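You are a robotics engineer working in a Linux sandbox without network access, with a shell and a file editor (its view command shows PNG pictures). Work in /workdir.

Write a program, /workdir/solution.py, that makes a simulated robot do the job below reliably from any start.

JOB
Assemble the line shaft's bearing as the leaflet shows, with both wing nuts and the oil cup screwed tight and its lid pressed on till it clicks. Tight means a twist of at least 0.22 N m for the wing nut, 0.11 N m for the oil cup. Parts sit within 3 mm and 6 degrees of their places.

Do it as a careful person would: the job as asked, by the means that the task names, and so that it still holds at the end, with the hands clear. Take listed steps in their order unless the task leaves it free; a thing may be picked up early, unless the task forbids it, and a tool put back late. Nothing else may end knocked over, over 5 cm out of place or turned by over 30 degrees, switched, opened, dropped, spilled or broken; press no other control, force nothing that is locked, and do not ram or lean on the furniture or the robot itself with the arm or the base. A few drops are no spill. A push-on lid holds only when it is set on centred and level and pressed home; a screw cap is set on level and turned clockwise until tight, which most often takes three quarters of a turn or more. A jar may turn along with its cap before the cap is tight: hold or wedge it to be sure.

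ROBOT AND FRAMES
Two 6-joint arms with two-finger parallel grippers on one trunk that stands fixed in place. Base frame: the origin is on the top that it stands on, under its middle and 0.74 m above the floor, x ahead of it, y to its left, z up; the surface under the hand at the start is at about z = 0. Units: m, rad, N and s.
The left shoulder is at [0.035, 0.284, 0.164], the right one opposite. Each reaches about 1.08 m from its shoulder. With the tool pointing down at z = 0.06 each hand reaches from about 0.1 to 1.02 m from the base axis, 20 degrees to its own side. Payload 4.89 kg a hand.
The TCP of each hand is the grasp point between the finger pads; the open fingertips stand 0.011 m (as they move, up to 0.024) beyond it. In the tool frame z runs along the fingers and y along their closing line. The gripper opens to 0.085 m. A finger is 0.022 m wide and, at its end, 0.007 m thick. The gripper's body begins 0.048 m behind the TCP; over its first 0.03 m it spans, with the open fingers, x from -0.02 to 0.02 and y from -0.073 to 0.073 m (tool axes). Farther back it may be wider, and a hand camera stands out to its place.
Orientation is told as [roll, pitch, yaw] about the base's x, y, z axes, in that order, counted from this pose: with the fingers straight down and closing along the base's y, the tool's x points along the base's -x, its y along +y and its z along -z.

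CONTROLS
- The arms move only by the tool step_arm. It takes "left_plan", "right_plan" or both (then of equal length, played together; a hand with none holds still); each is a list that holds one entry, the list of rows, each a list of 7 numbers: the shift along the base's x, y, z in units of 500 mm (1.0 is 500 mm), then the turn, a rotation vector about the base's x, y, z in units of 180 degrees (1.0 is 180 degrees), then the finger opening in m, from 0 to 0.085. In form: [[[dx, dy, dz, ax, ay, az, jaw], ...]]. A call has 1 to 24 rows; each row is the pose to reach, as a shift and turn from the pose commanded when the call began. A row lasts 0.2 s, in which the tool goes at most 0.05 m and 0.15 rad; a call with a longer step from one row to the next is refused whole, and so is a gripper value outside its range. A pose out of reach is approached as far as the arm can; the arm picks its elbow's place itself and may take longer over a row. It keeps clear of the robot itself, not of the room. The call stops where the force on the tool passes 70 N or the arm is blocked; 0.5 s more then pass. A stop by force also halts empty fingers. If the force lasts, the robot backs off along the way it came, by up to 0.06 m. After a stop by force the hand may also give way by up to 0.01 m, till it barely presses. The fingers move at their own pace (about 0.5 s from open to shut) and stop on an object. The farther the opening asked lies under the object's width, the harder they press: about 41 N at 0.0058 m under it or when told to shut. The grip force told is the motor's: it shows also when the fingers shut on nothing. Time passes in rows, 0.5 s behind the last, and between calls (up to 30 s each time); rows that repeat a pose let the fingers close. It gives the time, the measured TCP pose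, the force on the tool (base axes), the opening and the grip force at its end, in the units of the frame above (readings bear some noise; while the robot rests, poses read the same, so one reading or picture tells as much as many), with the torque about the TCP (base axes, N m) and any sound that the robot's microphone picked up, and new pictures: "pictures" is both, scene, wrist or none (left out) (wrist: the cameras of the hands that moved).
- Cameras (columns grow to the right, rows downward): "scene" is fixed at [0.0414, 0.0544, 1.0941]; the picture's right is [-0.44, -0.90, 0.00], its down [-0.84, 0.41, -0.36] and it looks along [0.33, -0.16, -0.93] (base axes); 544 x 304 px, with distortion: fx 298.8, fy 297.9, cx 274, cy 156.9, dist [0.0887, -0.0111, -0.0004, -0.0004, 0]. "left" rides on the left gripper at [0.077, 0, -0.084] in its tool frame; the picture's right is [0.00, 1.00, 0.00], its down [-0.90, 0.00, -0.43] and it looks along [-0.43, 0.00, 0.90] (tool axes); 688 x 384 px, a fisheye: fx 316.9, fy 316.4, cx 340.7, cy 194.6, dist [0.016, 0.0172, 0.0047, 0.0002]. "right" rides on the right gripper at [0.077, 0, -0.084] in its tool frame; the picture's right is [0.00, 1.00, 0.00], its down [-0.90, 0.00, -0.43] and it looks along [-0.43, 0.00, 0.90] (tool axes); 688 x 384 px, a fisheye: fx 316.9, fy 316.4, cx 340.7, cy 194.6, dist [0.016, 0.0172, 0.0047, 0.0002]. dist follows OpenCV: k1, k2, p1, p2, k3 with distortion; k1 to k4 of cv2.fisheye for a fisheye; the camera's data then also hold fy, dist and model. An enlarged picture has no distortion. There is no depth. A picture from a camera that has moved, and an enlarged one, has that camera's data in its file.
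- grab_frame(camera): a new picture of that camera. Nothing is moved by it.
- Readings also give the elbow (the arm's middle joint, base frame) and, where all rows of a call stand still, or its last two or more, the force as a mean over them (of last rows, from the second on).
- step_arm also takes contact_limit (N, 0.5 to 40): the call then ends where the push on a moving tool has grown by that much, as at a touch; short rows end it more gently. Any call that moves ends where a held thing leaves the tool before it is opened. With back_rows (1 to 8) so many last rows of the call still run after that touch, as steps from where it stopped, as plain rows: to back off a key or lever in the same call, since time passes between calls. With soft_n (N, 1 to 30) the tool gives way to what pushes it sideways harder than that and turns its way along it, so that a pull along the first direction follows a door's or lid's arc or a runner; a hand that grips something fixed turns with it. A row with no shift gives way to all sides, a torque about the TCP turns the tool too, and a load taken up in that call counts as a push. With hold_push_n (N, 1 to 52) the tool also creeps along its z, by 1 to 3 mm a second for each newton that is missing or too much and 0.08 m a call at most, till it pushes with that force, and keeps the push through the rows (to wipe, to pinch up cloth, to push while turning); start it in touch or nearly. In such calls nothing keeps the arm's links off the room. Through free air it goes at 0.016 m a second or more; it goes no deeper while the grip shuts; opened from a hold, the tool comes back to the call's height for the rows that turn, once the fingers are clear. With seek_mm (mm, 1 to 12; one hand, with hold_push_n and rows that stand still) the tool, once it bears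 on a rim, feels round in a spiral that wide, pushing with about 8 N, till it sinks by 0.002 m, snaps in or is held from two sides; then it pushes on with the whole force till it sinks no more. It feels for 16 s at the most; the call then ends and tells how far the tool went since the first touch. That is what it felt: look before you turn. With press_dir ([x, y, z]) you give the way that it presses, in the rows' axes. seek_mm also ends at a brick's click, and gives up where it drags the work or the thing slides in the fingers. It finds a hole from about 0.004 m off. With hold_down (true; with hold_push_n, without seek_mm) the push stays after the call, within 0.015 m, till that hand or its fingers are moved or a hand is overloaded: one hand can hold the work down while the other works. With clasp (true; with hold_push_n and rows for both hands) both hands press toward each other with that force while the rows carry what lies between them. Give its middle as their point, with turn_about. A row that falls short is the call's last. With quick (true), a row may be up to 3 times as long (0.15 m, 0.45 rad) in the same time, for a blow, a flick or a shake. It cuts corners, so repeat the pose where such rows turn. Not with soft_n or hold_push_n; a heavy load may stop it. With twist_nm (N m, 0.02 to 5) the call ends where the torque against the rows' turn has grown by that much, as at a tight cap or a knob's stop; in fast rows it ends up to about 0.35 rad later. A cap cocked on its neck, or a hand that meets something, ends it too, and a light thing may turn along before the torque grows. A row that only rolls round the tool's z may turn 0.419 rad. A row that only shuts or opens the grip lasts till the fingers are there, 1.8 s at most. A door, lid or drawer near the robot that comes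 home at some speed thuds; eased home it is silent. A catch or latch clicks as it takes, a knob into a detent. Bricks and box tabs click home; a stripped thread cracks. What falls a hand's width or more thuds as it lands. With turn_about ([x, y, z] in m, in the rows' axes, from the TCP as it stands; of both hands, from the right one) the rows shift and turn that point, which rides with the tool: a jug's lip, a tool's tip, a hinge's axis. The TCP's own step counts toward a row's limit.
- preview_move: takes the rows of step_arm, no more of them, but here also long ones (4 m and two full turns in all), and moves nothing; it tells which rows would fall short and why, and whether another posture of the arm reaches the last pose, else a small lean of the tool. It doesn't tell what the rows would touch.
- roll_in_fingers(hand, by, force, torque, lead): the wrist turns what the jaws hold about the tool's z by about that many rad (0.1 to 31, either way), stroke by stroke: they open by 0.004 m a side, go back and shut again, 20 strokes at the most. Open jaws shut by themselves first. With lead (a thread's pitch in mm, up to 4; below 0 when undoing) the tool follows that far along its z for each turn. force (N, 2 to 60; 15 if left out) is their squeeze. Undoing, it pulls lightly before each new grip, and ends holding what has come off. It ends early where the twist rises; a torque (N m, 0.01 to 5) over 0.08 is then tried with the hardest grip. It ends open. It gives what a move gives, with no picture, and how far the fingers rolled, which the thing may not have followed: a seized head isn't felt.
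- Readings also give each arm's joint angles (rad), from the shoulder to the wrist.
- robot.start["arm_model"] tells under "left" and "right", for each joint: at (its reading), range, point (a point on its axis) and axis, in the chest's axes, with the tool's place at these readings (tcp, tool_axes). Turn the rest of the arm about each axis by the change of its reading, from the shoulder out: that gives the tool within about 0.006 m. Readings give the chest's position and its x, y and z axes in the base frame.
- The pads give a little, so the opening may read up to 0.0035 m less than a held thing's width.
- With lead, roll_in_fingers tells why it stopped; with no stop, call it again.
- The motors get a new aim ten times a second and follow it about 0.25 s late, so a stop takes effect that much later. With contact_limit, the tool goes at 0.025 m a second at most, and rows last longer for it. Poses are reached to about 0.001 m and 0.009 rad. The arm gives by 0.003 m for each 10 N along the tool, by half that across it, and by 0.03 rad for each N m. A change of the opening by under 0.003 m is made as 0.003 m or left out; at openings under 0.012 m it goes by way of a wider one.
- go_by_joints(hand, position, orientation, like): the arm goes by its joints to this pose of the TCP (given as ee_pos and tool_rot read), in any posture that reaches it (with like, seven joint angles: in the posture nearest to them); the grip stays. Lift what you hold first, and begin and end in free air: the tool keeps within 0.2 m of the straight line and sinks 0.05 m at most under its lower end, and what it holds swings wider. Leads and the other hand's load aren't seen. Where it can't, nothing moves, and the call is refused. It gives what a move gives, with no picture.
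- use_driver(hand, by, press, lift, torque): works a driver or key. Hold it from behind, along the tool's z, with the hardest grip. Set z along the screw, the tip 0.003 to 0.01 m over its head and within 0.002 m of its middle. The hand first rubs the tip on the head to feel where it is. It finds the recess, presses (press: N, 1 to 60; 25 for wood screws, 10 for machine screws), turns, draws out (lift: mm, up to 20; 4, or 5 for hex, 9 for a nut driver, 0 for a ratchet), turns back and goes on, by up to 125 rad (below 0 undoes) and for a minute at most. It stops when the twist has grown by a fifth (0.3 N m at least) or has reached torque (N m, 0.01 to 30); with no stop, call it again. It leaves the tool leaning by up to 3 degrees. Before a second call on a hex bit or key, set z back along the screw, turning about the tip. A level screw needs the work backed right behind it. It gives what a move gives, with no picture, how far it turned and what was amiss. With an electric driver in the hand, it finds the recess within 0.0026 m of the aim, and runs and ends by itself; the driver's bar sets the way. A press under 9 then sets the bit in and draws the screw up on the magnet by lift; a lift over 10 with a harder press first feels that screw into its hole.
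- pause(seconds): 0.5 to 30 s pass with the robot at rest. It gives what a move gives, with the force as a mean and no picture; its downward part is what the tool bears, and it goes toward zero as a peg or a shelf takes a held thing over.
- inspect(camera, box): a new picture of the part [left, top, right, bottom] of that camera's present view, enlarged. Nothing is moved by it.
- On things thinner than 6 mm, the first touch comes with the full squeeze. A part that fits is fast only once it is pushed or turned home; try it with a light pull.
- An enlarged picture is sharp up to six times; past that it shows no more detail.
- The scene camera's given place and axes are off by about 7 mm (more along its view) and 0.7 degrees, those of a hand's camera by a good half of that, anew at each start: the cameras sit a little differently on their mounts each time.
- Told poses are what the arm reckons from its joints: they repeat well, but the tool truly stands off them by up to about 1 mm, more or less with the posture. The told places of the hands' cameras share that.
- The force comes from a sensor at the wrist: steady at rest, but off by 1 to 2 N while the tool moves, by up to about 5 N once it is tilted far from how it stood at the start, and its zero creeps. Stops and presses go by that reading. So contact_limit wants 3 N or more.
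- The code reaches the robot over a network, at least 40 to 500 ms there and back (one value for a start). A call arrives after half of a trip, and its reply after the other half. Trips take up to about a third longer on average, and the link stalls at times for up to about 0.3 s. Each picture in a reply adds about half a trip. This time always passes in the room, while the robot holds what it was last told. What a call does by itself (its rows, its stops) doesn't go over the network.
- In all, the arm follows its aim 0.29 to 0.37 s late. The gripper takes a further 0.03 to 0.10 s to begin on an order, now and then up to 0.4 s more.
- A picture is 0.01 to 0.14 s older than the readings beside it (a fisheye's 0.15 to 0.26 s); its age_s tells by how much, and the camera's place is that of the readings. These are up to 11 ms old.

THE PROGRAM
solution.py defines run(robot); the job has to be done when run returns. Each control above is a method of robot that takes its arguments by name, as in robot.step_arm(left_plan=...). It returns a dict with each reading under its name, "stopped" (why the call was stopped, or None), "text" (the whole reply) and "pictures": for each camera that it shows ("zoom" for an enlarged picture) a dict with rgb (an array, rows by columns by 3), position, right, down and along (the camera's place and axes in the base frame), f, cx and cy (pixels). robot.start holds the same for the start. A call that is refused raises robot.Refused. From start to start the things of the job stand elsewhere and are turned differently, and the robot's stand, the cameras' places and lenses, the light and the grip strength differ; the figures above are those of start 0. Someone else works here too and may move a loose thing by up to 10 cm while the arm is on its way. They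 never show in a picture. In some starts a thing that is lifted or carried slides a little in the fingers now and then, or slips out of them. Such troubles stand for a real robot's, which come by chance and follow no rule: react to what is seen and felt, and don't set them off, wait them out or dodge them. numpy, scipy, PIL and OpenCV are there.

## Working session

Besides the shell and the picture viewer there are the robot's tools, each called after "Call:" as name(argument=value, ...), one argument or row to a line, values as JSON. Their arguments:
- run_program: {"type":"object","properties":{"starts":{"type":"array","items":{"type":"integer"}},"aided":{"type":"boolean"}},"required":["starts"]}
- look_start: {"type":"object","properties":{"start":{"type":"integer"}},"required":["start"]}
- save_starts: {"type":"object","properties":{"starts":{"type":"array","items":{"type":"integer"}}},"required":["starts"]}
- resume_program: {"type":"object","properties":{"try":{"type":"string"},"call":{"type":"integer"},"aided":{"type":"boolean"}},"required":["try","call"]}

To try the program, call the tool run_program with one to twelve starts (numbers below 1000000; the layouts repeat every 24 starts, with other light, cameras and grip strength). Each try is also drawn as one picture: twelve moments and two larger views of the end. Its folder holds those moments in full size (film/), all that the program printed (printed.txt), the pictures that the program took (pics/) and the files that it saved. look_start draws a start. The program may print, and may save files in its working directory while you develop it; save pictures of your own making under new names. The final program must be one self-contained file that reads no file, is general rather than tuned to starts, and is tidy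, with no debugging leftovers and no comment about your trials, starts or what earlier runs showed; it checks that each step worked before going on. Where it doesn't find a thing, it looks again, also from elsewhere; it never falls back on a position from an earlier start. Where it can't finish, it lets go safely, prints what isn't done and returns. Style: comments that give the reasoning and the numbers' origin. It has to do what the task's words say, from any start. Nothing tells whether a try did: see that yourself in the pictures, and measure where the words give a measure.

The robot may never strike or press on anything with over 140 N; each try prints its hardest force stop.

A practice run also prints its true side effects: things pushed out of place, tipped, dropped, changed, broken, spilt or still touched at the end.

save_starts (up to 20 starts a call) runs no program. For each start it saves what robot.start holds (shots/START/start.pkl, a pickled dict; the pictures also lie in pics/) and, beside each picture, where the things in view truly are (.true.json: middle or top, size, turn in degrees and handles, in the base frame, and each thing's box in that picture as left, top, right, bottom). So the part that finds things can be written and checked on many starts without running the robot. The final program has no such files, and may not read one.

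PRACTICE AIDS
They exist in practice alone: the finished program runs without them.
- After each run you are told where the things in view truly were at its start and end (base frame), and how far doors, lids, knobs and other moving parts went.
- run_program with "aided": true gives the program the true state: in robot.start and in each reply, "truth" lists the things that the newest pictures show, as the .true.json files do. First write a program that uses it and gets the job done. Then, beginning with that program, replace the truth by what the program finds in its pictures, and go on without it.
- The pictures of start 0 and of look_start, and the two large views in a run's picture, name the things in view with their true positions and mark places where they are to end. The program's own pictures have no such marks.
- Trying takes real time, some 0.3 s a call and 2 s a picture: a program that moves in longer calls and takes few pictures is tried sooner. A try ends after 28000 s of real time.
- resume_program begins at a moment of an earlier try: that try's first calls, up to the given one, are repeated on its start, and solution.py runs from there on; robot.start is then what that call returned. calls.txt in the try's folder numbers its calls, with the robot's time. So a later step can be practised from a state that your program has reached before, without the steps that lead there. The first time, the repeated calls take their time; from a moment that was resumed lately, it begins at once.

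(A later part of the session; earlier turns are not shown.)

```bash
cd /workdir; cat dev/p3_arm.py dev/p4_view.py
```

```text
# ---------------------------------------------------------------------- arms

# Link lengths, as robot.start['arm_model'] gives them: upper arm, forearm, the offsets of
# upper arm and wrist from the first axis, the wrist's cross link, and wrist to TCP.
UPPER_ARM, FOREARM, UPPER_OFFSET, WRIST_OFFSET, WRIST_LINK, TOOL = (
    0.425, 0.392, 0.138, 0.134, 0.100, 0.242)
DOWN = np.diag([-1.0, 1.0, -1.0])  # the tool's axes at roll = pitch = yaw = 0
WIDE = 0.085
ROW_SHIFT, ROW_TURN = 0.045, 0.14  # just under what one row may do


def fingertip(jaw):
    """How far the fingertips stand beyond the TCP. They swing on 57.5 mm links, which gives
    the stated 11 mm when open and 24 mm when shut."""
    return np.sqrt(0.0575 ** 2 - (jaw / 2 - 0.0057) ** 2) - 0.033


@functools.lru_cache(64)
def gripper_boxes(jaw):
    """The hand as boxes (pose in the tool frame, half sizes), measured in the other hand's
    pictures. The two pads come first."""
    tip, y = fingertip(jaw), jaw / 2
    swing = (WIDE - jaw) / WIDE

    def link(a, b, width, thickness, s):
        a, b = (np.array([0, s * v[0], v[1]]) for v in (a, b))
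        return frame(Y, b - a, (a + b) / 2), (width / 2, thickness / 2, np.linalg.norm(b - a) / 2)

    hinge, knuckle = (y + 0.0075, tip - 0.0445), (y + 0.0255, tip - 0.051)
    outer = (0.0635 - 0.008 * swing, -0.094 + 0.024 * swing)
    links = [((y + 0.0035, tip - 0.0375), (y + 0.0035, tip), 0.022, 0.007),
             ((y + 0.010, tip - 0.040), (y + 0.010, tip - 0.006), 0.015, 0.007),
             ((y + 0.001, tip - 0.0445), (knuckle[0] + 0.004, knuckle[1]), 0.028, 0.015),
             ((0.0132, -0.077), hinge, 0.036, 0.013), (outer, knuckle, 0.026, 0.013)]
    return [link(*v, s) for v in links for s in (1, -1)] + [
        (shift([0, 0, -0.068]), (0.020, 0.036, 0.020)),  # palm
        (shift([0, 0, -0.130]), (0.038, 0.042, 0.045)),  # body
        (shift([-0.045, 0, -0.104]), (0.010, 0.020, 0.020)),  # plug
        (pose(turn(-0.445 * Y), [0.082, 0, -0.098]), (0.015, 0.022, 0.014))]  # camera


@functools.lru_cache(64)
def gripper_points(jaw):
    """Points on the hand's surface, densest on the fingertips."""
    found = []
    for k, (T, half) in enumerate(gripper_boxes(jaw)):
        spacing = 0.0045 if k < 2 else 0.007 if k < 4 else 0.012 if k < 10 else 0.02
        axes = [np.linspace(-h, h, int(np.ceil(2 * h / spacing)) + 1) for h in half]
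        grid = np.stack(np.meshgrid(*axes), -1).reshape(-1, 3)
        found.append(apply(T, grid[(np.abs(grid) > np.array(half) - 1e-6).any(1)]))
    return np.concatenate(found)


def gripper_distance(jaw, points, skip=0):
    """Distance of points (tool frame) from the hand, leaving out its first boxes."""
    nearest = np.full(points.shape[:-1], np.inf)
    for T, half in gripper_boxes(jaw)[skip:]:
        d = np.abs(apply(inv(T), points)) - half
        outside = np.linalg.norm(np.maximum(d, 0), axis=-1)
        nearest = np.minimum(nearest, outside + np.minimum(d.max(-1), 0))
    return nearest


class Kinematics:
    """One arm in the posture it starts in: elbow up, wrist not flipped."""

    # Spheres along the links: from joint, to joint, radius, count. The joints are numbered
    # as joints() returns them. The first 16 spheres are base, shoulder and upper arm, the
    # last 12 the wrist's end and the hand.
    LINKS = [(0, 1, 0.068, 3), (1, 2, 0.062, 3), (2, 3, 0.056, 10), (3, 4, 0.058, 3),
             (4, 5, 0.043, 10), (5, 6, 0.043, 4), (6, 7, 0.043, 3), (7, 8, 0.042, 5),
             (9, 9, 0.022, 1), (10, 11, 0.022, 3), (12, 13, 0.022, 3)]
    RADII = np.concatenate([[r] * n for _, _, r, n in LINKS])

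    def __init__(self, start, name):
        model = start['arm_model'][name]
        self.side = -1 if name == 'left' else 1
        self.base = np.array(start['chest position']) + model['point'][0]
        self.limits = np.delete(np.array(model['range']), 2, 0) + [0.03, -0.03]
        # Stay clear of the stretched elbow and of the wrist's singular postures.
        self.limits[2, 0], self.limits[4] = 0.3, (0.25, np.pi - 0.25)

    def joints(self, q):
        """The tool's pose, and the joints' places from the foot to the fingers."""
        q = np.moveaxis(np.asarray(q), -1, 0)[..., None]
        ahead = heading(self.side * q[0][..., 0])
        across = np.cross(Z, ahead)
        aside = self.side * across

        def leaning(a):
            return ahead * np.sin(a) + Z * np.cos(a)

        pitch = q[1] + q[2] - q[3]
        link = leaning(pitch + np.pi / 2)
        z = -leaning(pitch) * np.sin(q[4]) + aside * np.cos(q[4])
        x = -link * np.cos(q[5]) - self.side * np.cross(z, link) * np.sin(q[5])
        y = np.cross(z, x)
        shoulder = self.base + UPPER_OFFSET * aside
        elbow = shoulder + UPPER_ARM * leaning(q[1])
        inner = elbow - 0.131 * aside
        wrist = inner + FOREARM * leaning(q[1] + q[2])
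        cross = wrist + (WRIST_OFFSET - 0.007) * aside
        hub = cross + WRIST_LINK * link
        tcp = hub + TOOL * z
        places = [self.base * (1, 1, 0.2) + 0 * z, self.base + 0 * z, shoulder, elbow, inner,
                  wrist, cross, hub, tcp - 0.1 * z, tcp + 0.08 * x - 0.098 * z,
                  tcp + 0.05 * y - 0.075 * z, tcp + 0.03 * y,
                  tcp - 0.05 * y - 0.075 * z, tcp - 0.03 * y]
        return pose(np.stack([x, y, z], -1), tcp), places

    def spheres(self, q):
        T, at = self.joints(q)
        return T, np.stack([at[a] + s * (at[b] - at[a]) for a, b, _, n in self.LINKS
                            for s in np.linspace(0, 1, n)], -2)

    def allowed(self, q):
        """Within the joints' ranges, with the wrist ahead of the first axis."""
        pitch = q[..., 1] + q[..., 2] - q[..., 3]
        reach = (UPPER_ARM * np.sin(q[..., 1]) + FOREARM * np.sin(q[..., 1] + q[..., 2])
                 + WRIST_LINK * np.cos(pitch))
        return ((q > self.limits[:, 0]) & (q < self.limits[:, 1])).all(-1) & (reach > 0.05)

    def solve(self, T):
        """Joint angles for tool poses; not a number where there are none."""
        x, z = T[..., :3, 0], T[..., :3, 2]
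        hub = T[..., :3, 3] - TOOL * z - self.base
        with np.errstate(invalid='ignore'):
            reach = np.sqrt(hub[..., 0] ** 2 + hub[..., 1] ** 2 - WRIST_OFFSET ** 2)
            yaw = np.arctan2(hub[..., 1], hub[..., 0]) - np.arctan2(self.side * WRIST_OFFSET, reach)
            ahead = heading(yaw)
            bend = np.arccos(self.side * np.sum(np.cross(Z, ahead) * z, -1))
            pitch = np.arctan2(-np.sum(z * ahead, -1), -z[..., 2])
            link = ahead * np.cos(pitch)[..., None] - Z * np.sin(pitch)[..., None]
            roll = self.side * np.arctan2(-np.sum(x * np.cross(z, link), -1), -np.sum(x * link, -1))
            u, v = reach - WRIST_LINK * np.cos(pitch), hub[..., 2] + WRIST_LINK * np.sin(pitch)
            elbow = np.arccos((u * u + v * v - UPPER_ARM ** 2 - FOREARM ** 2)
                              / (2 * UPPER_ARM * FOREARM))
            lift = np.arctan2(u, v) - np.arctan2(FOREARM * np.sin(elbow),
                                                 UPPER_ARM + FOREARM * np.cos(elbow))
        q = np.stack([self.side * yaw, lift, elbow, lift + elbow - pitch, bend, roll], -1)
        return np.where(self.allowed(q)[..., None], q, np.nan)

    def self_clearance(self, spheres):
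        """How far the arm is from where the robot refuses to fold it further. The spare
        gaps are those at which preview_move begins to object."""
        least = np.inf
        for a, b, spare in ((slice(32, None), slice(0, 16), 0.025), (slice(24, 32), slice(0, 3), 0.042),
                            (slice(40, None), slice(19, 28), 0.02)):
            d = np.linalg.norm(spheres[..., a, None, :] - spheres[..., None, b, :], axis=-1)
            d -= self.RADII[a, None] + self.RADII[b] + spare
            least = np.minimum(least, d.min((-1, -2)))
        return least


LENS = frame([-0.9025, 0, -0.4307], [-0.4307, 0, 0.9025], [0.077, 0, -0.0845])


# ------------------------------------------------------- pictures and fitting

class View:
    """An enlarged picture from a hand's camera, with where the hand stood."""

    def __init__(self, picture, arm):
        self.rgb, self.arm = picture['rgb'], arm
        self.f, self.centre = picture['f'], np.array([picture['cx'], picture['cy']])
        self.told = frame(picture['down'], picture['along'], picture['position'])
        self.hands = [(a.tool.copy(), a.width) for a in (arm, arm.other)]
        self.tool = self.hands[0][0]
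        self.slopes = {}

    @property
    def T(self):
        return self.told @ self.arm.mount

    @property
    def eye(self):
        return self.T[:3, 3]

    def project(self, points):
        local = apply(inv(self.T), points)
        return self.f * local[..., :2] / np.maximum(local[..., 2:], 1e-3) + self.centre

    def rays(self, pixels):
        local = (np.asarray(pixels, float) - self.centre) / self.f
        return unit(np.concatenate([local, np.ones_like(local[..., :1])], -1)) @ self.T[:3, :3].T

    def ground(self, pixels, height):
        """Where the pixels' rays meet a level plane."""
        rays = self.rays(pixels)
        return self.eye + rays * (height - self.eye[2]) / np.minimum(rays[..., 2:], -1e-3)

    def shows(self, points):
        """Whether points lie in the picture with neither hand before them."""
        pixels = self.project(points)
        seen = ((pixels > 3) & (pixels < np.array(self.rgb.shape[1::-1]) - 4)).all(-1)
        return seen & ~hands_hide(self.hands, self.eye, points)

    def image(self, level):
        """The picture halved so many times."""
        return cv2.pyrDown(self.image(level - 1)) if level else self.rgb.astype(np.float32)

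    def slope(self, level):
        if level not in self.slopes:
            self.slopes[level] = colour_slopes(self.image(level))
        return self.slopes[level]


def hands_hide(hands, eye, points):
    """Whether a finger or palm of the hands (pose, opening) is between eye and points."""
    hidden = np.zeros(points.shape[:-1], bool)
    for tool, jaw in hands:
        own = np.linalg.norm(apply(inv(tool), eye) - LENS[:3, 3]) < 0.02
        for T, half in gripper_boxes(jaw)[:11 if own else None]:
            back = inv(tool @ T)
            start = apply(back, eye)
            ray = apply(back, points) - start + 1e-12
            a, b = (-np.array(half) - start) / ray, (half - start) / ray
            enter, leave = np.minimum(a, b).max(-1), np.maximum(a, b).min(-1)
            hidden |= (enter < leave) & (enter < 0.995) & (leave > 0)
    return hidden


def colour_slopes(image):
    """Gradients of log brightness and of two log colour ratios. Logarithms make them
    independent of the exposure; the ratios count more because shadows hardly change them."""
    mix = np.array([[1 / 3, 1 / 3, 1 / 3], [2.5, -2.5, 0], [0, 1.5, -1.5]], np.float32)
    logs = cv2.transform(np.log(cv2.GaussianBlur(image, (0, 0), 0.9) + 10), mix)
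    return [cv2.Sobel(logs, cv2.CV_32F, *d, scale=1 / 8) for d in ((1, 0), (0, 1))]


def sample(image, pixels):
    pixels = np.asarray(pixels, np.float32)
    return cv2.remap(image, pixels[..., 0], pixels[..., 1], cv2.INTER_LINEAR,
                     borderMode=cv2.BORDER_REPLICATE)


FAINT = 0.035  # a colour gradient, per pixel, between wood grain and a part's edge


class Edges:
    """The edges of a shape that one view should show."""

    def __init__(self, view, shape, T, others=(), most=260):
        self.view = view
        every = max(1, int(np.count_nonzero(shape.sharp) / (2.2 * most)))
        k, contour = shape.visible(apply(inv(T), view.eye), every)
        world = apply(T, shape.points[k])
        seen = view.shows(world)
        for other in others:
            back = inv(other.T)
            seen[seen] = ~other.shape.hides(apply(back, world[seen]), apply(back, view.eye))
        self.share = seen.mean() if len(k) else 0.0
        self.pixel = np.linalg.norm(apply(T, shape.middle) - view.eye) / view.f  # its size there
        self.index, self.contour = k[seen], contour[seen]
        self.points, self.tangent = shape.points[self.index], shape.tangent[self.index]
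        self.weight = shape.length[self.index] * np.where(self.contour, 1.0, 0.6)
        self.weight /= max(self.weight.sum(), 1e-9)

    def search(self, T, reach):
        """Look to both sides of each edge point for the picture's edge. Gives the points, the
        way across them, how far along that the edge lies, and how clear it is (0 to 1)."""
        view = self.view
        points = apply(T, self.points)
        across = unit(np.cross(self.tangent @ T[:3, :3].T, points - view.eye))
        pixels = view.project(points)
        step = view.project(points + reach * across) - pixels
        size = np.median(np.linalg.norm(step, axis=1))
        level = int(np.clip(np.log2(size / 3.0), 0, 3))
        s = np.linspace(-1, 1, 17)
        where = (pixels[:, None] + s[:, None] * step[:, None]) / 2 ** level
        gx, gy = (sample(g, where) for g in view.slope(level))
        nx, ny = unit(step).T[:, :, None, None]
        normal = np.sum((gx * nx + gy * ny) ** 2, -1)
        total = np.sum(gx * gx + gy * gy, -1)
        strength = np.sqrt(normal)
        clear = (normal / (total + 1e-9)) ** 3 * normal / (normal + FAINT ** 2)
        left, mid, right = strength[:, :-2], strength[:, 1:-1], strength[:, 2:]
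        merit = clear[:, 1:-1] * ((mid >= left) & (mid >= right)) * np.exp(-1.5 * s[1:-1] ** 2)
        rows, best = np.arange(len(points)), (merit * mid ** 0.3).argmax(1)
        a, b, c = left[rows, best], mid[rows, best], right[rows, best]
        fine = np.clip((c - a) / (2 * (2 * b - a - c) + 1e-9), -0.5, 0.5)
        return points, across, (s[best + 1] + fine / 8) * reach, merit[rows, best]


def fit(things, views, reaches, others=(), calibrate=False, wobble=0.4 * MM):
    """Move the things till their edges lie on the pictures' edges.

    Each thing has a shape, a pose T and 'leeway': how far its pose may stray from where it
    began, as three angles and three shifts in its own axes. Every view may be off by about
    'wobble', as the arms' reckoning is. With 'calibrate' the cameras' mounts are fitted too.
    Sets each thing's 'match', the mean clearness of its edges.
    """
    arms = list({v.arm.name: v.arm for v in views}.values()) if calibrate else []
    first_view, first_arm = 6 * len(things), 6 * len(things) + 3 * len(views)
    leeway = np.concatenate([t.leeway for t in things] + [[wobble] * 3] * len(views)
                            + [[0.01] * 3 + [0.005] * 3] * len(arms))
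    state = np.zeros(len(leeway))
    state[first_arm:] = [x for a in arms for x in (*rotvec(a.mount[:3, :3]), *a.mount[:3, 3])]
    for n, reach in enumerate(reaches):
        if n % 3 == 0:
            pairs = [(i, j, Edges(v, t.shape, t.T, [o for o in others if o is not t]))
                     for i, t in enumerate(things) for j, v in enumerate(views)]
            pairs = [p for p in pairs if len(p[2].points) >= 12]
        if not pairs:
            break
        rows, offsets, weights, matches = [], [], [], np.zeros((len(things), 2))
        for i, j, edges in pairs:
            thing, slot = things[i], slice(first_view + 3 * j, first_view + 3 * j + 3)
            wide = max(reach, 2 * edges.pixel)
            points, across, offset, clear = edges.search(shift(state[slot]) @ thing.T, wide)
            row = np.zeros((len(points), len(state)))
            local = across @ thing.T[:3, :3]
            row[:, 6 * i:6 * i + 6] = np.hstack([np.cross(edges.points - thing.shape.middle, local), local])
            row[:, slot] = across
            if calibrate:
                k, T = first_arm + 6 * arms.index(views[j].arm), views[j].T
                local = across @ T[:3, :3]
                row[:, k:k + 6] = -np.hstack([np.cross(apply(inv(T), points), local), local])
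            rows.append(row / wide)
            offsets.append(offset / wide)
            # Neighbouring points err alike, so a whole outline counts as 60 readings.
            weights.append(60 * edges.share * edges.weight * clear / 0.3 ** 2)
            matches[i] += edges.share * (edges.weight @ clear), edges.share
        J, r, w = np.concatenate(rows), np.concatenate(offsets), np.concatenate(weights)
        step = np.zeros(len(state))
        for scale in (1.0, 0.4, 0.25):
            trust = w / (1 + ((r - J @ step) / scale) ** 2)
            step = np.linalg.solve(J.T @ (J * trust[:, None]) + np.diag(leeway ** -2.0),
                                   J.T @ (trust * r) - state / leeway ** 2)
        state += step
        for thing, d, (total, share) in zip(things, step[:first_view].reshape(-1, 6), matches):
            middle = thing.shape.middle
            thing.T = thing.T @ shift(middle + d[3:]) @ spin(d[:3]) @ shift(-middle)
            thing.match, thing.shown = total / max(share, 1e-6), share
        for arm, d in zip(arms, step[first_arm:].reshape(-1, 6)):
            arm.mount = arm.mount @ pose(turn(d[:3]), d[3:])
    return state[first_view:first_arm].reshape(-1, 3)
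```

```bash
cd /workdir; cat dev/p5_motion.py dev/p6_find.py
```

```text
# ----------------------------------------------------------- room and motion

class Trouble(Exception):
    """A step did not work; the caller may look again and try anew."""


class Thing:
    """Something on the table, with its shape and pose."""

    def __init__(self, kind, T, leeway=(0.5, 0.5, 0.5, 0.02, 0.02, 0.02)):
        self.kind, self.shape, self.T, self.leeway = kind, shapes()[kind], T, leeway
        self.match = self.shown = 0.0

    @property
    def middle(self):
        return apply(self.T, self.shape.middle)

    def distance(self, points):
        return self.shape.distance(apply(inv(self.T), points))


FAR = 0.06  # distances from things are only worked out up to this


def distance_from(things, points, far=FAR):
    """Distance of points from the table top and the things on it."""
    nearest = np.minimum(points[..., 2], far)
    low, high = (bound(points.reshape(-1, 3), 0, initial=start) for bound, start in ((np.min, 9), (np.max, -9)))
    for thing in things:
        if np.linalg.norm(np.clip(thing.middle, low, high) - thing.middle) > thing.shape.radius + far:
            continue
        local = apply(inv(thing.T), points)
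        close = ((local > thing.shape.low - far) & (local < thing.shape.high + far)).all(-1)
        if close.any():
            nearest[close] = np.minimum(nearest[close], thing.shape.distance(local[close]))
    return nearest


# The scene camera's pole, as spheres: its foot at the origin, then leaning back.
POLE = np.array([(0, 0, 0.03, 0.05), (0.015, 0, 0.075, 0.045)]
                + [(-0.22 * h, 0, 0.1 + h, 0.028) for h in np.arange(0, 0.7, 0.04)])


class Arm(Kinematics):
    """Moves one arm and keeps its readings."""

    def __init__(self, robot, name, things):
        super().__init__(robot.start, name)
        self.robot, self.name, self.things = robot, name, things
        self.other = None
        self.lens = robot.start['pictures'][name]
        self.mount = np.eye(4)  # where the camera truly sits, from where it is told to be
        self.held = self.grip = None  # the part in the hand, and its pose in the tool frame
        self.jaw = WIDE
        self.read(robot.start)
        self.aim = self.tool  # the pose last commanded; rows count from it

    def read(self, reply):
        def value(key):
            return np.array(reply[f'{self.name}_{key}'])
        self.tool = pose(Rotation.from_euler('xyz', value('tool_rot')).as_matrix() @ DOWN,
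                         value('ee_pos'))
        self.q = np.delete(value('joint angles'), 2)
        self.width = float(value('gripper_width'))
        self.force, self.torque = value('contact_force'), value('torque')
        if self.held:
            self.held.T = self.tool @ self.grip

    def call(self, control, **arguments):
        reply = getattr(self.robot, control)(**arguments)
        self.read(reply)
        self.other.read(reply)
        return reply

    def pause(self, seconds):
        return self.call('pause', seconds=seconds)

    def rows(self, poses):
        poses = np.array(poses)
        turns = rotvec(poses[:, :3, :3] @ self.aim[:3, :3].T) / np.pi
        shifts = (poses[:, :3, 3] - self.aim[:3, 3]) / 0.5
        rows = np.hstack([shifts, turns, np.full((len(poses), 1), self.jaw)])
        return {self.name + '_plan': [rows.tolist()]}

    def follow(self, poses, **options):
        """Play the poses as rows. Gives the last reply."""
        for k in range(0, len(poses), 21):  # 21 rows turn by less than half a turn
            reply = self.call('step_arm', **self.rows(poses[k:k + 21]), **options)
            self.aim = poses[k:k + 21][-1]
            if reply['stopped'] or 'out of reach' in reply['text']:
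                self.aim = self.tool
                reply['stopped'] = reply['stopped'] or 'out of reach'
                break
        return reply

    def line(self, T, step=ROW_SHIFT, **options):
        """Go straight to a pose, in rows of the given length."""
        distance, turned = gap(self.aim, T)
        count = int(max(1, np.ceil(distance / step), np.ceil(turned / ROW_TURN)))
        return self.follow(between(self.aim, T, count), **options)

    def set_jaw(self, jaw):
        self.jaw = float(np.clip(jaw, 0, WIDE))
        return self.follow([self.aim] * 2)

    def clearances(self, q, things=None, alone=False):
        """For postures: the gap to the robot itself, of the links to the room, and of the
        hand and its load to the room. 'alone' leaves out the other arm, which can make way."""
        things = [t for t in (self.things if things is None else things) if t is not self.held]
        T, spheres = self.spheres(q)
        radii, points = self.RADII, gripper_points(round(self.width, 3))[::6]
        if self.held:
            middle = apply(self.grip, self.held.shape.middle)
            spheres = np.concatenate([spheres, apply(T, middle)[..., None, :]], -2)
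            radii = np.append(radii, self.held.shape.radius)
            points = np.vstack([points, apply(self.grip, self.held.shape.skin[::4])])
        other = np.c_[self.other.spheres(self.other.q)[1], self.RADII]
        fixed = np.vstack([POLE, other[:3] if alone else other])
        apart = np.linalg.norm(spheres[..., 3:, None, :] - fixed[:, :3], axis=-1)
        body = np.minimum((apart - radii[3:, None] - fixed[:, 3]).min((-1, -2)) - 0.025,
                          self.self_clearance(spheres[..., :len(self.RADII), :]))
        room = distance_from(things, spheres[..., 8:41, :], 0.1) - radii[8:41]
        return body, room.min(-1), distance_from(things, apply(T, points)).min(-1)

    def route(self, goal):
        """Postures from here to the goal's, by the shortest way that keeps its distance.

        The ends may lie close to things; away from them the wanted gap grows to 35 mm, which
        leaves room for a thing that has been moved."""
        ends = np.array([self.q, goal])
        tools = self.joints(ends)[0]
        at_ends = np.array(self.clearances(ends))
        random = np.random.default_rng(0)
        raised = [shift([0, 0, h]) @ tools for h in (0.04, 0.09, 0.16, 0.25)]
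        mixed = ends[0] + random.random((40, 1)) * (ends[1] - ends[0])
        upright = np.array([0, -0.15, 1.65, 1.5, np.pi / 2, 0])
        mixed[:, 1:5] += random.random((40, 1)) * (upright - mixed)[:, 1:5]
        mixed += random.normal(0, 0.12, mixed.shape)
        nodes = np.vstack([ends, self.solve(np.concatenate(raised)), mixed])
        nodes = np.vstack([ends, nodes[2:][self.allowed(nodes[2:])]])

        def leg(a, b):
            return np.linspace(a, b, int(np.abs((b - a) * JOINT_COST).max() / 0.015) + 2)

        def free(q):
            away = np.linalg.norm(self.joints(q)[0][:, None, :3, 3] - tools[:, :3, 3], axis=-1)
            wanted = (at_ends[:, None] - 0.003 + 0.2 * away).min(-1)
            wanted = np.minimum(wanted, [[BODY_GAP], [0.035], [0.035]])
            near_end = np.abs(q[:, None] - ends).max(-1).min(-1) < 0.15
            return (np.array(self.clearances(q)) >= wanted).all(0) & (self.allowed(q) | near_end)

        nodes = np.vstack([ends, nodes[2:][free(nodes[2:])]])
        cost = np.linalg.norm((nodes[:, None] - nodes) * JOINT_COST, axis=-1) + 0.02
        checked = set()
        for _ in range(150):
            before = csgraph.dijkstra(cost, indices=1, return_predecessors=True)[1]
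            if before[0] < 0:
                break
            way = [0]
            while way[-1] != 1:
                way.append(before[way[-1]])
            for a, b in zip(way, way[1:]):
                if (a, b) not in checked and not free(leg(nodes[a], nodes[b])).all():
                    cost[a, b] = cost[b, a] = np.inf
                    break
                checked.add((a, b))
            else:
                return np.vstack([leg(nodes[a], nodes[b]) for a, b in zip(way, way[1:])])
        raise Trouble(f'no free way for the {self.name} arm')

    def travel(self, T):
        """Go to a pose through free air."""
        for _ in range(2):
            goal = self.solve(T)
            if np.isnan(goal).any():
                raise Trouble(f'a pose is out of reach of the {self.name} arm')
            poses = self.joints(self.route(goal))[0]
            poses[0], poses[-1] = self.aim, T
            rows = [self.aim]
            for here, ahead in zip(poses, [*poses[1:], None]):
                if ahead is None or np.max(np.divide(gap(rows[-1], ahead), (ROW_SHIFT, ROW_TURN))) > 1:
                    count = np.max(np.divide(gap(rows[-1], here), (ROW_SHIFT, ROW_TURN)))
                    rows += list(between(rows[-1], here, int(count) + 1))
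            reply = self.follow(rows[1:])
            if reply['stopped']:
                raise Trouble(f'the {self.name} arm was stopped: {reply["stopped"]}')
            if gap(self.tool, T)[0] < 0.006 and gap(self.tool, T)[1] < 0.04:
                return
            self.pause(1.0)
            self.aim = self.tool
        raise Trouble(f'the {self.name} arm did not arrive')

    def picture(self, point, half):
        """An enlarged picture of so much room to each side of a point."""
        local = apply(inv(self.tool @ LENS @ self.mount), point)
        lens, off_axis = self.lens, angle(local, Z)
        radius = off_axis * np.polyval([*lens['dist'][::-1], 1], off_axis ** 2) * lens['f']
        centre = radius * unit(local[:2]) + (lens['cx'], lens['cy'])
        size = np.array(lens['rgb'].shape[1::-1])
        # Past six times an enlargement shows no more.
        reach = np.clip(np.arctan2(half, np.linalg.norm(local)) * lens['f'], size[0] / 12, size[1] / 2)
        centre = np.clip(centre, reach, size - reach)
        corners = np.rint(np.r_[centre - reach, centre + reach]).astype(int).tolist()
        return View(self.robot.inspect(camera=self.name, box=corners)['pictures']['zoom'], self)

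    def viewpoints(self, point, distance, slants, rolls=12):
        """Tool poses whose camera looks at the point from these slants off the vertical, with
        the point well clear of the fingers; and their postures."""
        sights = np.array([np.sin(s) * heading(a) - np.cos(s) * Z for s in slants
                           for a in circle(12 if s else 1)])
        cameras = frame(heading(circle(rolls))[:, None], sights, point - distance * sights)
        tools = (cameras @ spin(-0.2 * X) @ inv(LENS)).reshape(-1, 4, 4)
        q = self.solve(tools)
        valid = ~np.isnan(q).any(1)
        return tools[valid], q[valid]

    def look(self, point, half, distance=0.22, slants=(0, 0.3, 0.55), cost=None):
        """Move the camera to a handy place and take an enlarged picture of a point.
        'cost' rates tool poses beside the length of the way to them."""
        tools, q = self.viewpoints(point, distance, slants)
        rating = np.linalg.norm((q - self.q) * JOINT_COST, axis=1) + (cost(tools) if cost else 0)
        order = np.argsort(rating)
        for batch in np.array_split(order, len(order) // 20 + 1):
            body, links, hand = self.clearances(q[batch])
            for k in batch[(body > BODY_GAP + 0.005) & (links > 0.035) & (hand > 0.03)]:
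                if self.in_sight(q[k], point):
                    self.travel(tools[k])
                    self.pause(SETTLE)
                    return self.picture(point, half)
        raise Trouble(f'the {self.name} camera finds no place to look from')

    def in_sight(self, q, point):
        """Whether no arm and no tall thing stands between the camera and the point."""
        T, spheres = self.spheres(q)
        sight = np.linspace(apply(T, LENS[:3, 3]), point, 14)[2:-2]
        links = np.vstack([spheres[:32], self.other.spheres(self.other.q)[1]])
        radii = np.r_[self.RADII[:32], self.RADII]
        tall = [t for t in self.things if t.shape.radius > 0.1 and t.distance(np.array([point])) > 0.01]
        return ((np.linalg.norm(sight[:, None] - links, axis=-1) - radii).min() > 0.015
                and distance_from(tall, sight).min() > 0.006)


JOINT_COST = np.array([0.5, 0.5, 0.4, 0.25, 0.25, 0.12])  # about metres of travel per radian
BODY_GAP = 0.015
SETTLE = 1.0  # the arm creeps on for about a second after a move, and pictures lag




# ------------------------------------------------------------ finding things

BINS = 8  # edge directions told apart in the search
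UNSEEN = 0.35  # what an edge counts for where a view can't tell


def plan_view(view, corner, cell, size, height, others=()):
    """The picture thrown on a level plane, rows along x and columns along y; and the part of
    it that is not hidden."""
    fine = np.linalg.norm(view.eye - (*corner + cell * np.array(size) / 2, height)) / view.f
    level = int(np.clip(np.log2(cell / fine) + 0.3, 0, 3))
    i, j = np.meshgrid(np.arange(size[0]), np.arange(size[1]), indexing='ij')
    points = np.stack([corner[0] + cell * i, corner[1] + cell * j, height + 0 * i], -1)
    image = sample(view.image(level), view.project(points) / 2 ** level)
    sparse = points[2::5, 2::5]
    seen = view.shows(sparse)
    for other in others:
        back = inv(other.T)
        seen[seen] = ~other.shape.hides(apply(back, sparse[seen]), apply(back, view.eye))
    return image, cv2.resize(seen.astype(np.uint8), size[::-1], interpolation=cv2.INTER_NEAREST) > 0


def edge_maps(view, corner, cell, size, height, others):
    """For each direction, how clear an edge across it lies near each cell of a level plane."""
    image, seen = plan_view(view, corner, cell / 2, (2 * size, 2 * size), height, others)
    gx, gy = colour_slopes(image)
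    xx, xy, yy = ((a * b).sum(-1) for a, b in ((gx, gx), (gx, gy), (gy, gy)))
    strength = np.sqrt(xx + yy)
    maps = []
    for a in circle(2 * BINS)[:BINS]:
        c, s = np.float32(np.cos(a)), np.float32(np.sin(a))
        normal = s * s * xx + 2 * s * c * xy + c * c * yy
        sides = [cv2.warpAffine(strength, np.float32([[1, 0, k * s], [0, 1, k * c]]), strength.shape)
                 for k in (-1, 1)]
        clear = (normal / (xx + yy + 1e-9)) ** 4 * normal / (normal + FAINT ** 2)
        clear *= strength >= np.maximum(*sides)
        # The poses tried are some way apart, so an edge also counts, for less, further off.
        clear = np.max([share * cv2.dilate(clear, cv2.getStructuringElement(cv2.MORPH_ELLIPSE, (k, k)))
                        for share, k in ((1.0, 3), (0.8, 5), (0.45, 7))], 0)
        maps.append(np.where(seen, clear, UNSEEN)[::2, ::2])
    return np.uint8(255 * np.array(maps))


@functools.cache
def attitudes(kind):
    """The rotations in which a thing may lie, and the height of its middle over its foot."""
    shape = shapes()[kind]
    if shape.radius > 0.1:
        R = turn(circle(90)[:90 // shape.fold, None] * Z)
    else:
        up = np.vstack([sphere(330), Z, -Z])  # the room's z in the part's frame, 11 degrees apart
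        around = np.arctan2(up[:, 1], up[:, 0]) % (2 * np.pi)
        up = up[around < 2 * np.pi / shape.fold] if shape.fold else (
            heading(np.linspace(-0.5, 0.5, 21) * np.pi)[:, [0, 2, 1]])
        up = up[up[:, 2] > -0.01] if shape.flips else up
        tilts = np.swapaxes(frame(Y + 0.01 * X, up)[:, :3, :3], 1, 2)
        R = (turn(circle(36)[:, None] * Z)[:, None] @ tilts).reshape(-1, 3, 3)
    height = -(R[:, 2] @ (shape.skin - shape.middle).T).min(1)
    lying = height < height.min() + 0.02  # nothing long stays standing on end
    return R[lying], height[lying]


def search(kind, views, around, span, others=(), floor=0.005, count=8):
    """Rough poses of a thing with its middle within 'span' of a place, the likeliest first.

    Its edges, in every attitude, are slid over the pictures' edges. Its foot is taken to be
    within 5 mm of 'floor', which covers both the table and the boards on it."""
    shape = shapes()[kind]
    R, height = attitudes(kind)
    cell = max(shape.radius / 24, 0.9 * MM)
    level = floor + np.median(height + R[:, 2] @ (shape.points.mean(0) - shape.middle))
    rises = (-0.005, 0.0, 0.005)
    slants = [(around[:2] - v.eye[:2]) / (v.eye[2] - level) for v in views]
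    inner, spare = int(span / cell) + 1, int(np.abs(slants).max() * rises[-1] / cell) + 1
    reach = inner + spare
    size = 2 * (reach + int(1.5 * shape.radius / cell))
    corner = around[:2] - cell * size / 2
    middles = np.c_[np.tile(around[:2], (len(R), 1)), floor + height]
    totals = np.zeros((len(rises), len(R), 2 * inner + 1, 2 * inner + 1), np.float32)
    for view, slant in zip(views, slants):
        windows = np.lib.stride_tricks.sliding_window_view(
            edge_maps(view, corner, cell, size, level, others), (2 * reach + 1,) * 2, (1, 2))
        sights = (np.einsum('nij,ni->nj', R, view.eye - middles) @ shape.SIGHTS.T).argmax(1)
        k, length = (np.array(a) for a in zip(*map(shape.sketch, sights)))
        rays = (shape.points[k] - shape.middle) @ R.transpose(0, 2, 1) + middles[:, None] - view.eye
        across = np.cross(shape.tangent[k] @ R.transpose(0, 2, 1), rays)
        bins = np.rint(np.arctan2(across[..., 1], across[..., 0]) * BINS / np.pi).astype(int) % BINS
        spots = view.eye[:2] + rays[..., :2] * (level - view.eye[2]) / rays[..., 2:]
        cells = np.clip(np.rint((spots - corner) / cell).astype(int) - reach, 0, size - 2 * reach - 1)
        sums = np.zeros((len(R), 2 * reach + 1, 2 * reach + 1), np.uint16)
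        for n in range(k.shape[1]):
            sums += windows[bins[:, n], cells[:, n, 0], cells[:, n, 1]]
        # Of two equally clear outlines the longer one explains more.
        score = (sums / np.float32(255 * k.shape[1]) - UNSEEN) * np.float32(length ** 0.5)[:, None, None]
        for total, rise in zip(totals, rises):
            i, j = spare + np.rint(slant * rise / cell).astype(int)
            total += score[:, i:i + 2 * inner + 1, j:j + 2 * inner + 1]
    flat = totals.transpose(1, 0, 2, 3).reshape(len(R), -1)
    order = np.argsort(-flat.max(1))[:400]
    rise, i, j = np.unravel_index(flat[order].argmax(1), totals[:, 0].shape)
    middles = middles[order] + np.c_[(i - inner) * cell, (j - inner) * cell, np.take(rises, rise)]
    poses, found = pose(R[order], middles) @ shift(-shape.middle), []
    while len(poses) and len(found) < count:
        found.append(poses[0])
        poses = poses[shape.apart(poses[0], poses) > 0.35 * shape.radius]
    return found


def locate(kind, views, around, span, others=(), floor=0.005, count=8):
    """The thing near a place, as the views show it best."""
    cell = max(shapes()[kind].radius / 24, 0.9 * MM)
    things = [Thing(kind, T) for T in search(kind, views, around, span, others, floor, count)]
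    for thing in things:
        fit([thing], views, [3 * cell, 2.5 * cell, 2 * cell, 1.5 * cell, 1.5 * MM, 1.2 * MM], others)
    best = max(things, key=lambda t: t.match)
    fit([best], views, [1.2 * MM, 0.9 * MM, 0.9 * MM], others)
    return best


# Typical colours, as log(red / green) and log(green / blue).
HUES = {'gold': (0.45, 1.15), 'copper': (0.85, 0.85), 'steel': (0.17, 0.22), 'boxwood': (0.2, 0.53),
        'green': (-0.17, 0.4), 'table': (0.41, 0.73), 'board': (0.03, 0.31)}
MADE_OF = {'brass': 'gold', 'shaft': 'steel', 'spacer': 'boxwood', 'yoke': 'green', 'nut': 'gold',
           'cup': 'gold', 'lid': 'copper'}


def hue(rgb):
    return -np.diff(np.log(rgb + 6.0), axis=-1)


def clues(views, known, height=0.016):
    """Places where the views show edges of many directions that no known thing explains, the
    plainest first; each with how much of each colour lies there."""
    corner, cell, size = np.array([0.0, -0.66]), 1.5 * MM, (470, 880)
    tall = [t for t in known if t.kind == 'leaflet']
    total, weight = np.zeros(size + (1 + len(HUES),), np.float32), np.zeros(size, np.float32)
    for view in views:
        image, seen = plan_view(view, corner, cell, size, height, tall)
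        seen = cv2.erode(seen.astype(np.float32), np.ones((7, 7)))
        explained = np.zeros(size, np.uint8)
        for thing in known:
            pixels = view.project(apply(thing.T, Edges(view, thing.shape, thing.T, most=9999).points))
            for i, j in np.rint((view.ground(pixels, height)[:, :2] - corner) / cell).astype(int).tolist():
                cv2.circle(explained, (j, i), 3, 1, -1)
        gx, gy = colour_slopes(image)
        xx, xy, yy = ((a * b).sum(-1) for a, b in ((gx, gx), (gx, gy), (gy, gy)))
        scale = seen * (1 - explained) / (xx + yy + (2 * FAINT) ** 2)
        edgy = (xx + yy) * scale
        xx, xy, yy = (cv2.GaussianBlur(m * scale, (0, 0), 6) for m in (xx, xy, yy))
        cornered = (xx + yy) / 2 - np.hypot((xx - yy) / 2, xy)
        nearest = np.square(hue(image)[..., None, :] - np.float32(list(HUES.values()))).sum(-1).argmin(-1)
        colours = cv2.GaussianBlur(np.eye(len(HUES), dtype=np.float32)[nearest] * edgy[..., None], (0, 0), 9)
        trust = cv2.GaussianBlur(seen, (0, 0), 6) ** 2
        total += np.dstack([cornered, colours]) * trust[..., None]
        weight += trust
    total /= weight[..., None] + 0.3
    peaks = np.argwhere((total[..., 0] == ndimage.maximum_filter(total[..., 0], 17)) & (total[..., 0] > 0.06))
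    return [(np.r_[corner + cell * p, height], dict(zip(HUES, total[(*p,)][0] * total[(*p,)][1:])))
            for p in peaks]


def colour_fits(thing, views):
    """How well the colour within the thing's outline suits what it is made of, 0 to 1."""
    shape = thing.shape
    inner = shape.low + np.random.default_rng(0).random((1500, 3)) * (shape.high - shape.low)
    inner = apply(thing.T, inner[shape.distance(inner) < -MM])
    hues = [hue(sample(v.rgb, v.project(inner)[None])[0])[v.shows(inner)] for v in views]
    if not sum(map(len, hues)):
        return 0.0
    off = np.median(np.concatenate(hues), 0) - HUES[MADE_OF[thing.kind]]
    return np.exp(-np.sum(np.square(off / (0.4, 0.6))))


def nearest_views(views, point, count):
    showing = [v for v in views if v.shows(point + 0.012 * np.array([X, -X, Y, -Y])).mean() > 0.7]
    return sorted(showing, key=lambda v: np.linalg.norm(v.eye - point) ** 2 / (v.eye - point)[2])[:count]


def identify(views, known, wanted, places):
    """The wanted kinds of part among the clues. Clues of a fitting colour are tried first."""
    tries = sorted(((amounts[colour], colour, tuple(place)) for place, amounts in places
                    for colour in {MADE_OF[kind] for kind in wanted}), reverse=True)
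    found, chosen, tried = [], [], collections.Counter()
    for _, colour, place in tries:
        place, sure = np.array(place), [t for t in chosen if t.merit > SURE]
        missing = collections.Counter(wanted) - collections.Counter(t.kind for t in sure)
        kinds = [kind for kind in missing if MADE_OF[kind] == colour]
        near = nearest_views(views, place, 3)
        if (not kinds or len(near) < 2 or tried[colour] > 6 + 2 * len(kinds)
                or any(np.linalg.norm(t.middle - place) < t.shape.radius
                       and t.distance(place + np.outer([-0.008, 0, 0.008], Z)).min() < 0.007 for t in sure)):
            continue
        tried[colour] += 1
        for kind in [kind for kind in set(wanted) if MADE_OF[kind] == colour]:
            thing = locate(kind, near, place, 0.005 + 0.65 * shapes()[kind].radius, known, count=4)
            thing.colour = colour_fits(thing, near)
            thing.merit = thing.match * thing.colour ** 0.5
            found.append(thing)
        chosen = []
        for thing in sorted(found, key=lambda t: (0.3 - t.merit) * t.shape.radius ** 0.5):
            if (thing.merit > DOUBTFUL and [t.kind for t in chosen].count(thing.kind) < wanted.count(thing.kind)
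                    and not any(overlap(thing, t) for t in chosen + known)):
                chosen.append(thing)
    identify.found=found
    return chosen


def overlap(a, b):
    return min(a.distance(apply(b.T, b.shape.skin)).min(), b.distance(apply(a.T, a.shape.skin)).min()) < -0.004 or (
        np.linalg.norm(a.middle - b.middle) < 0.012)


SURE, DOUBTFUL = 0.52, 0.38
```

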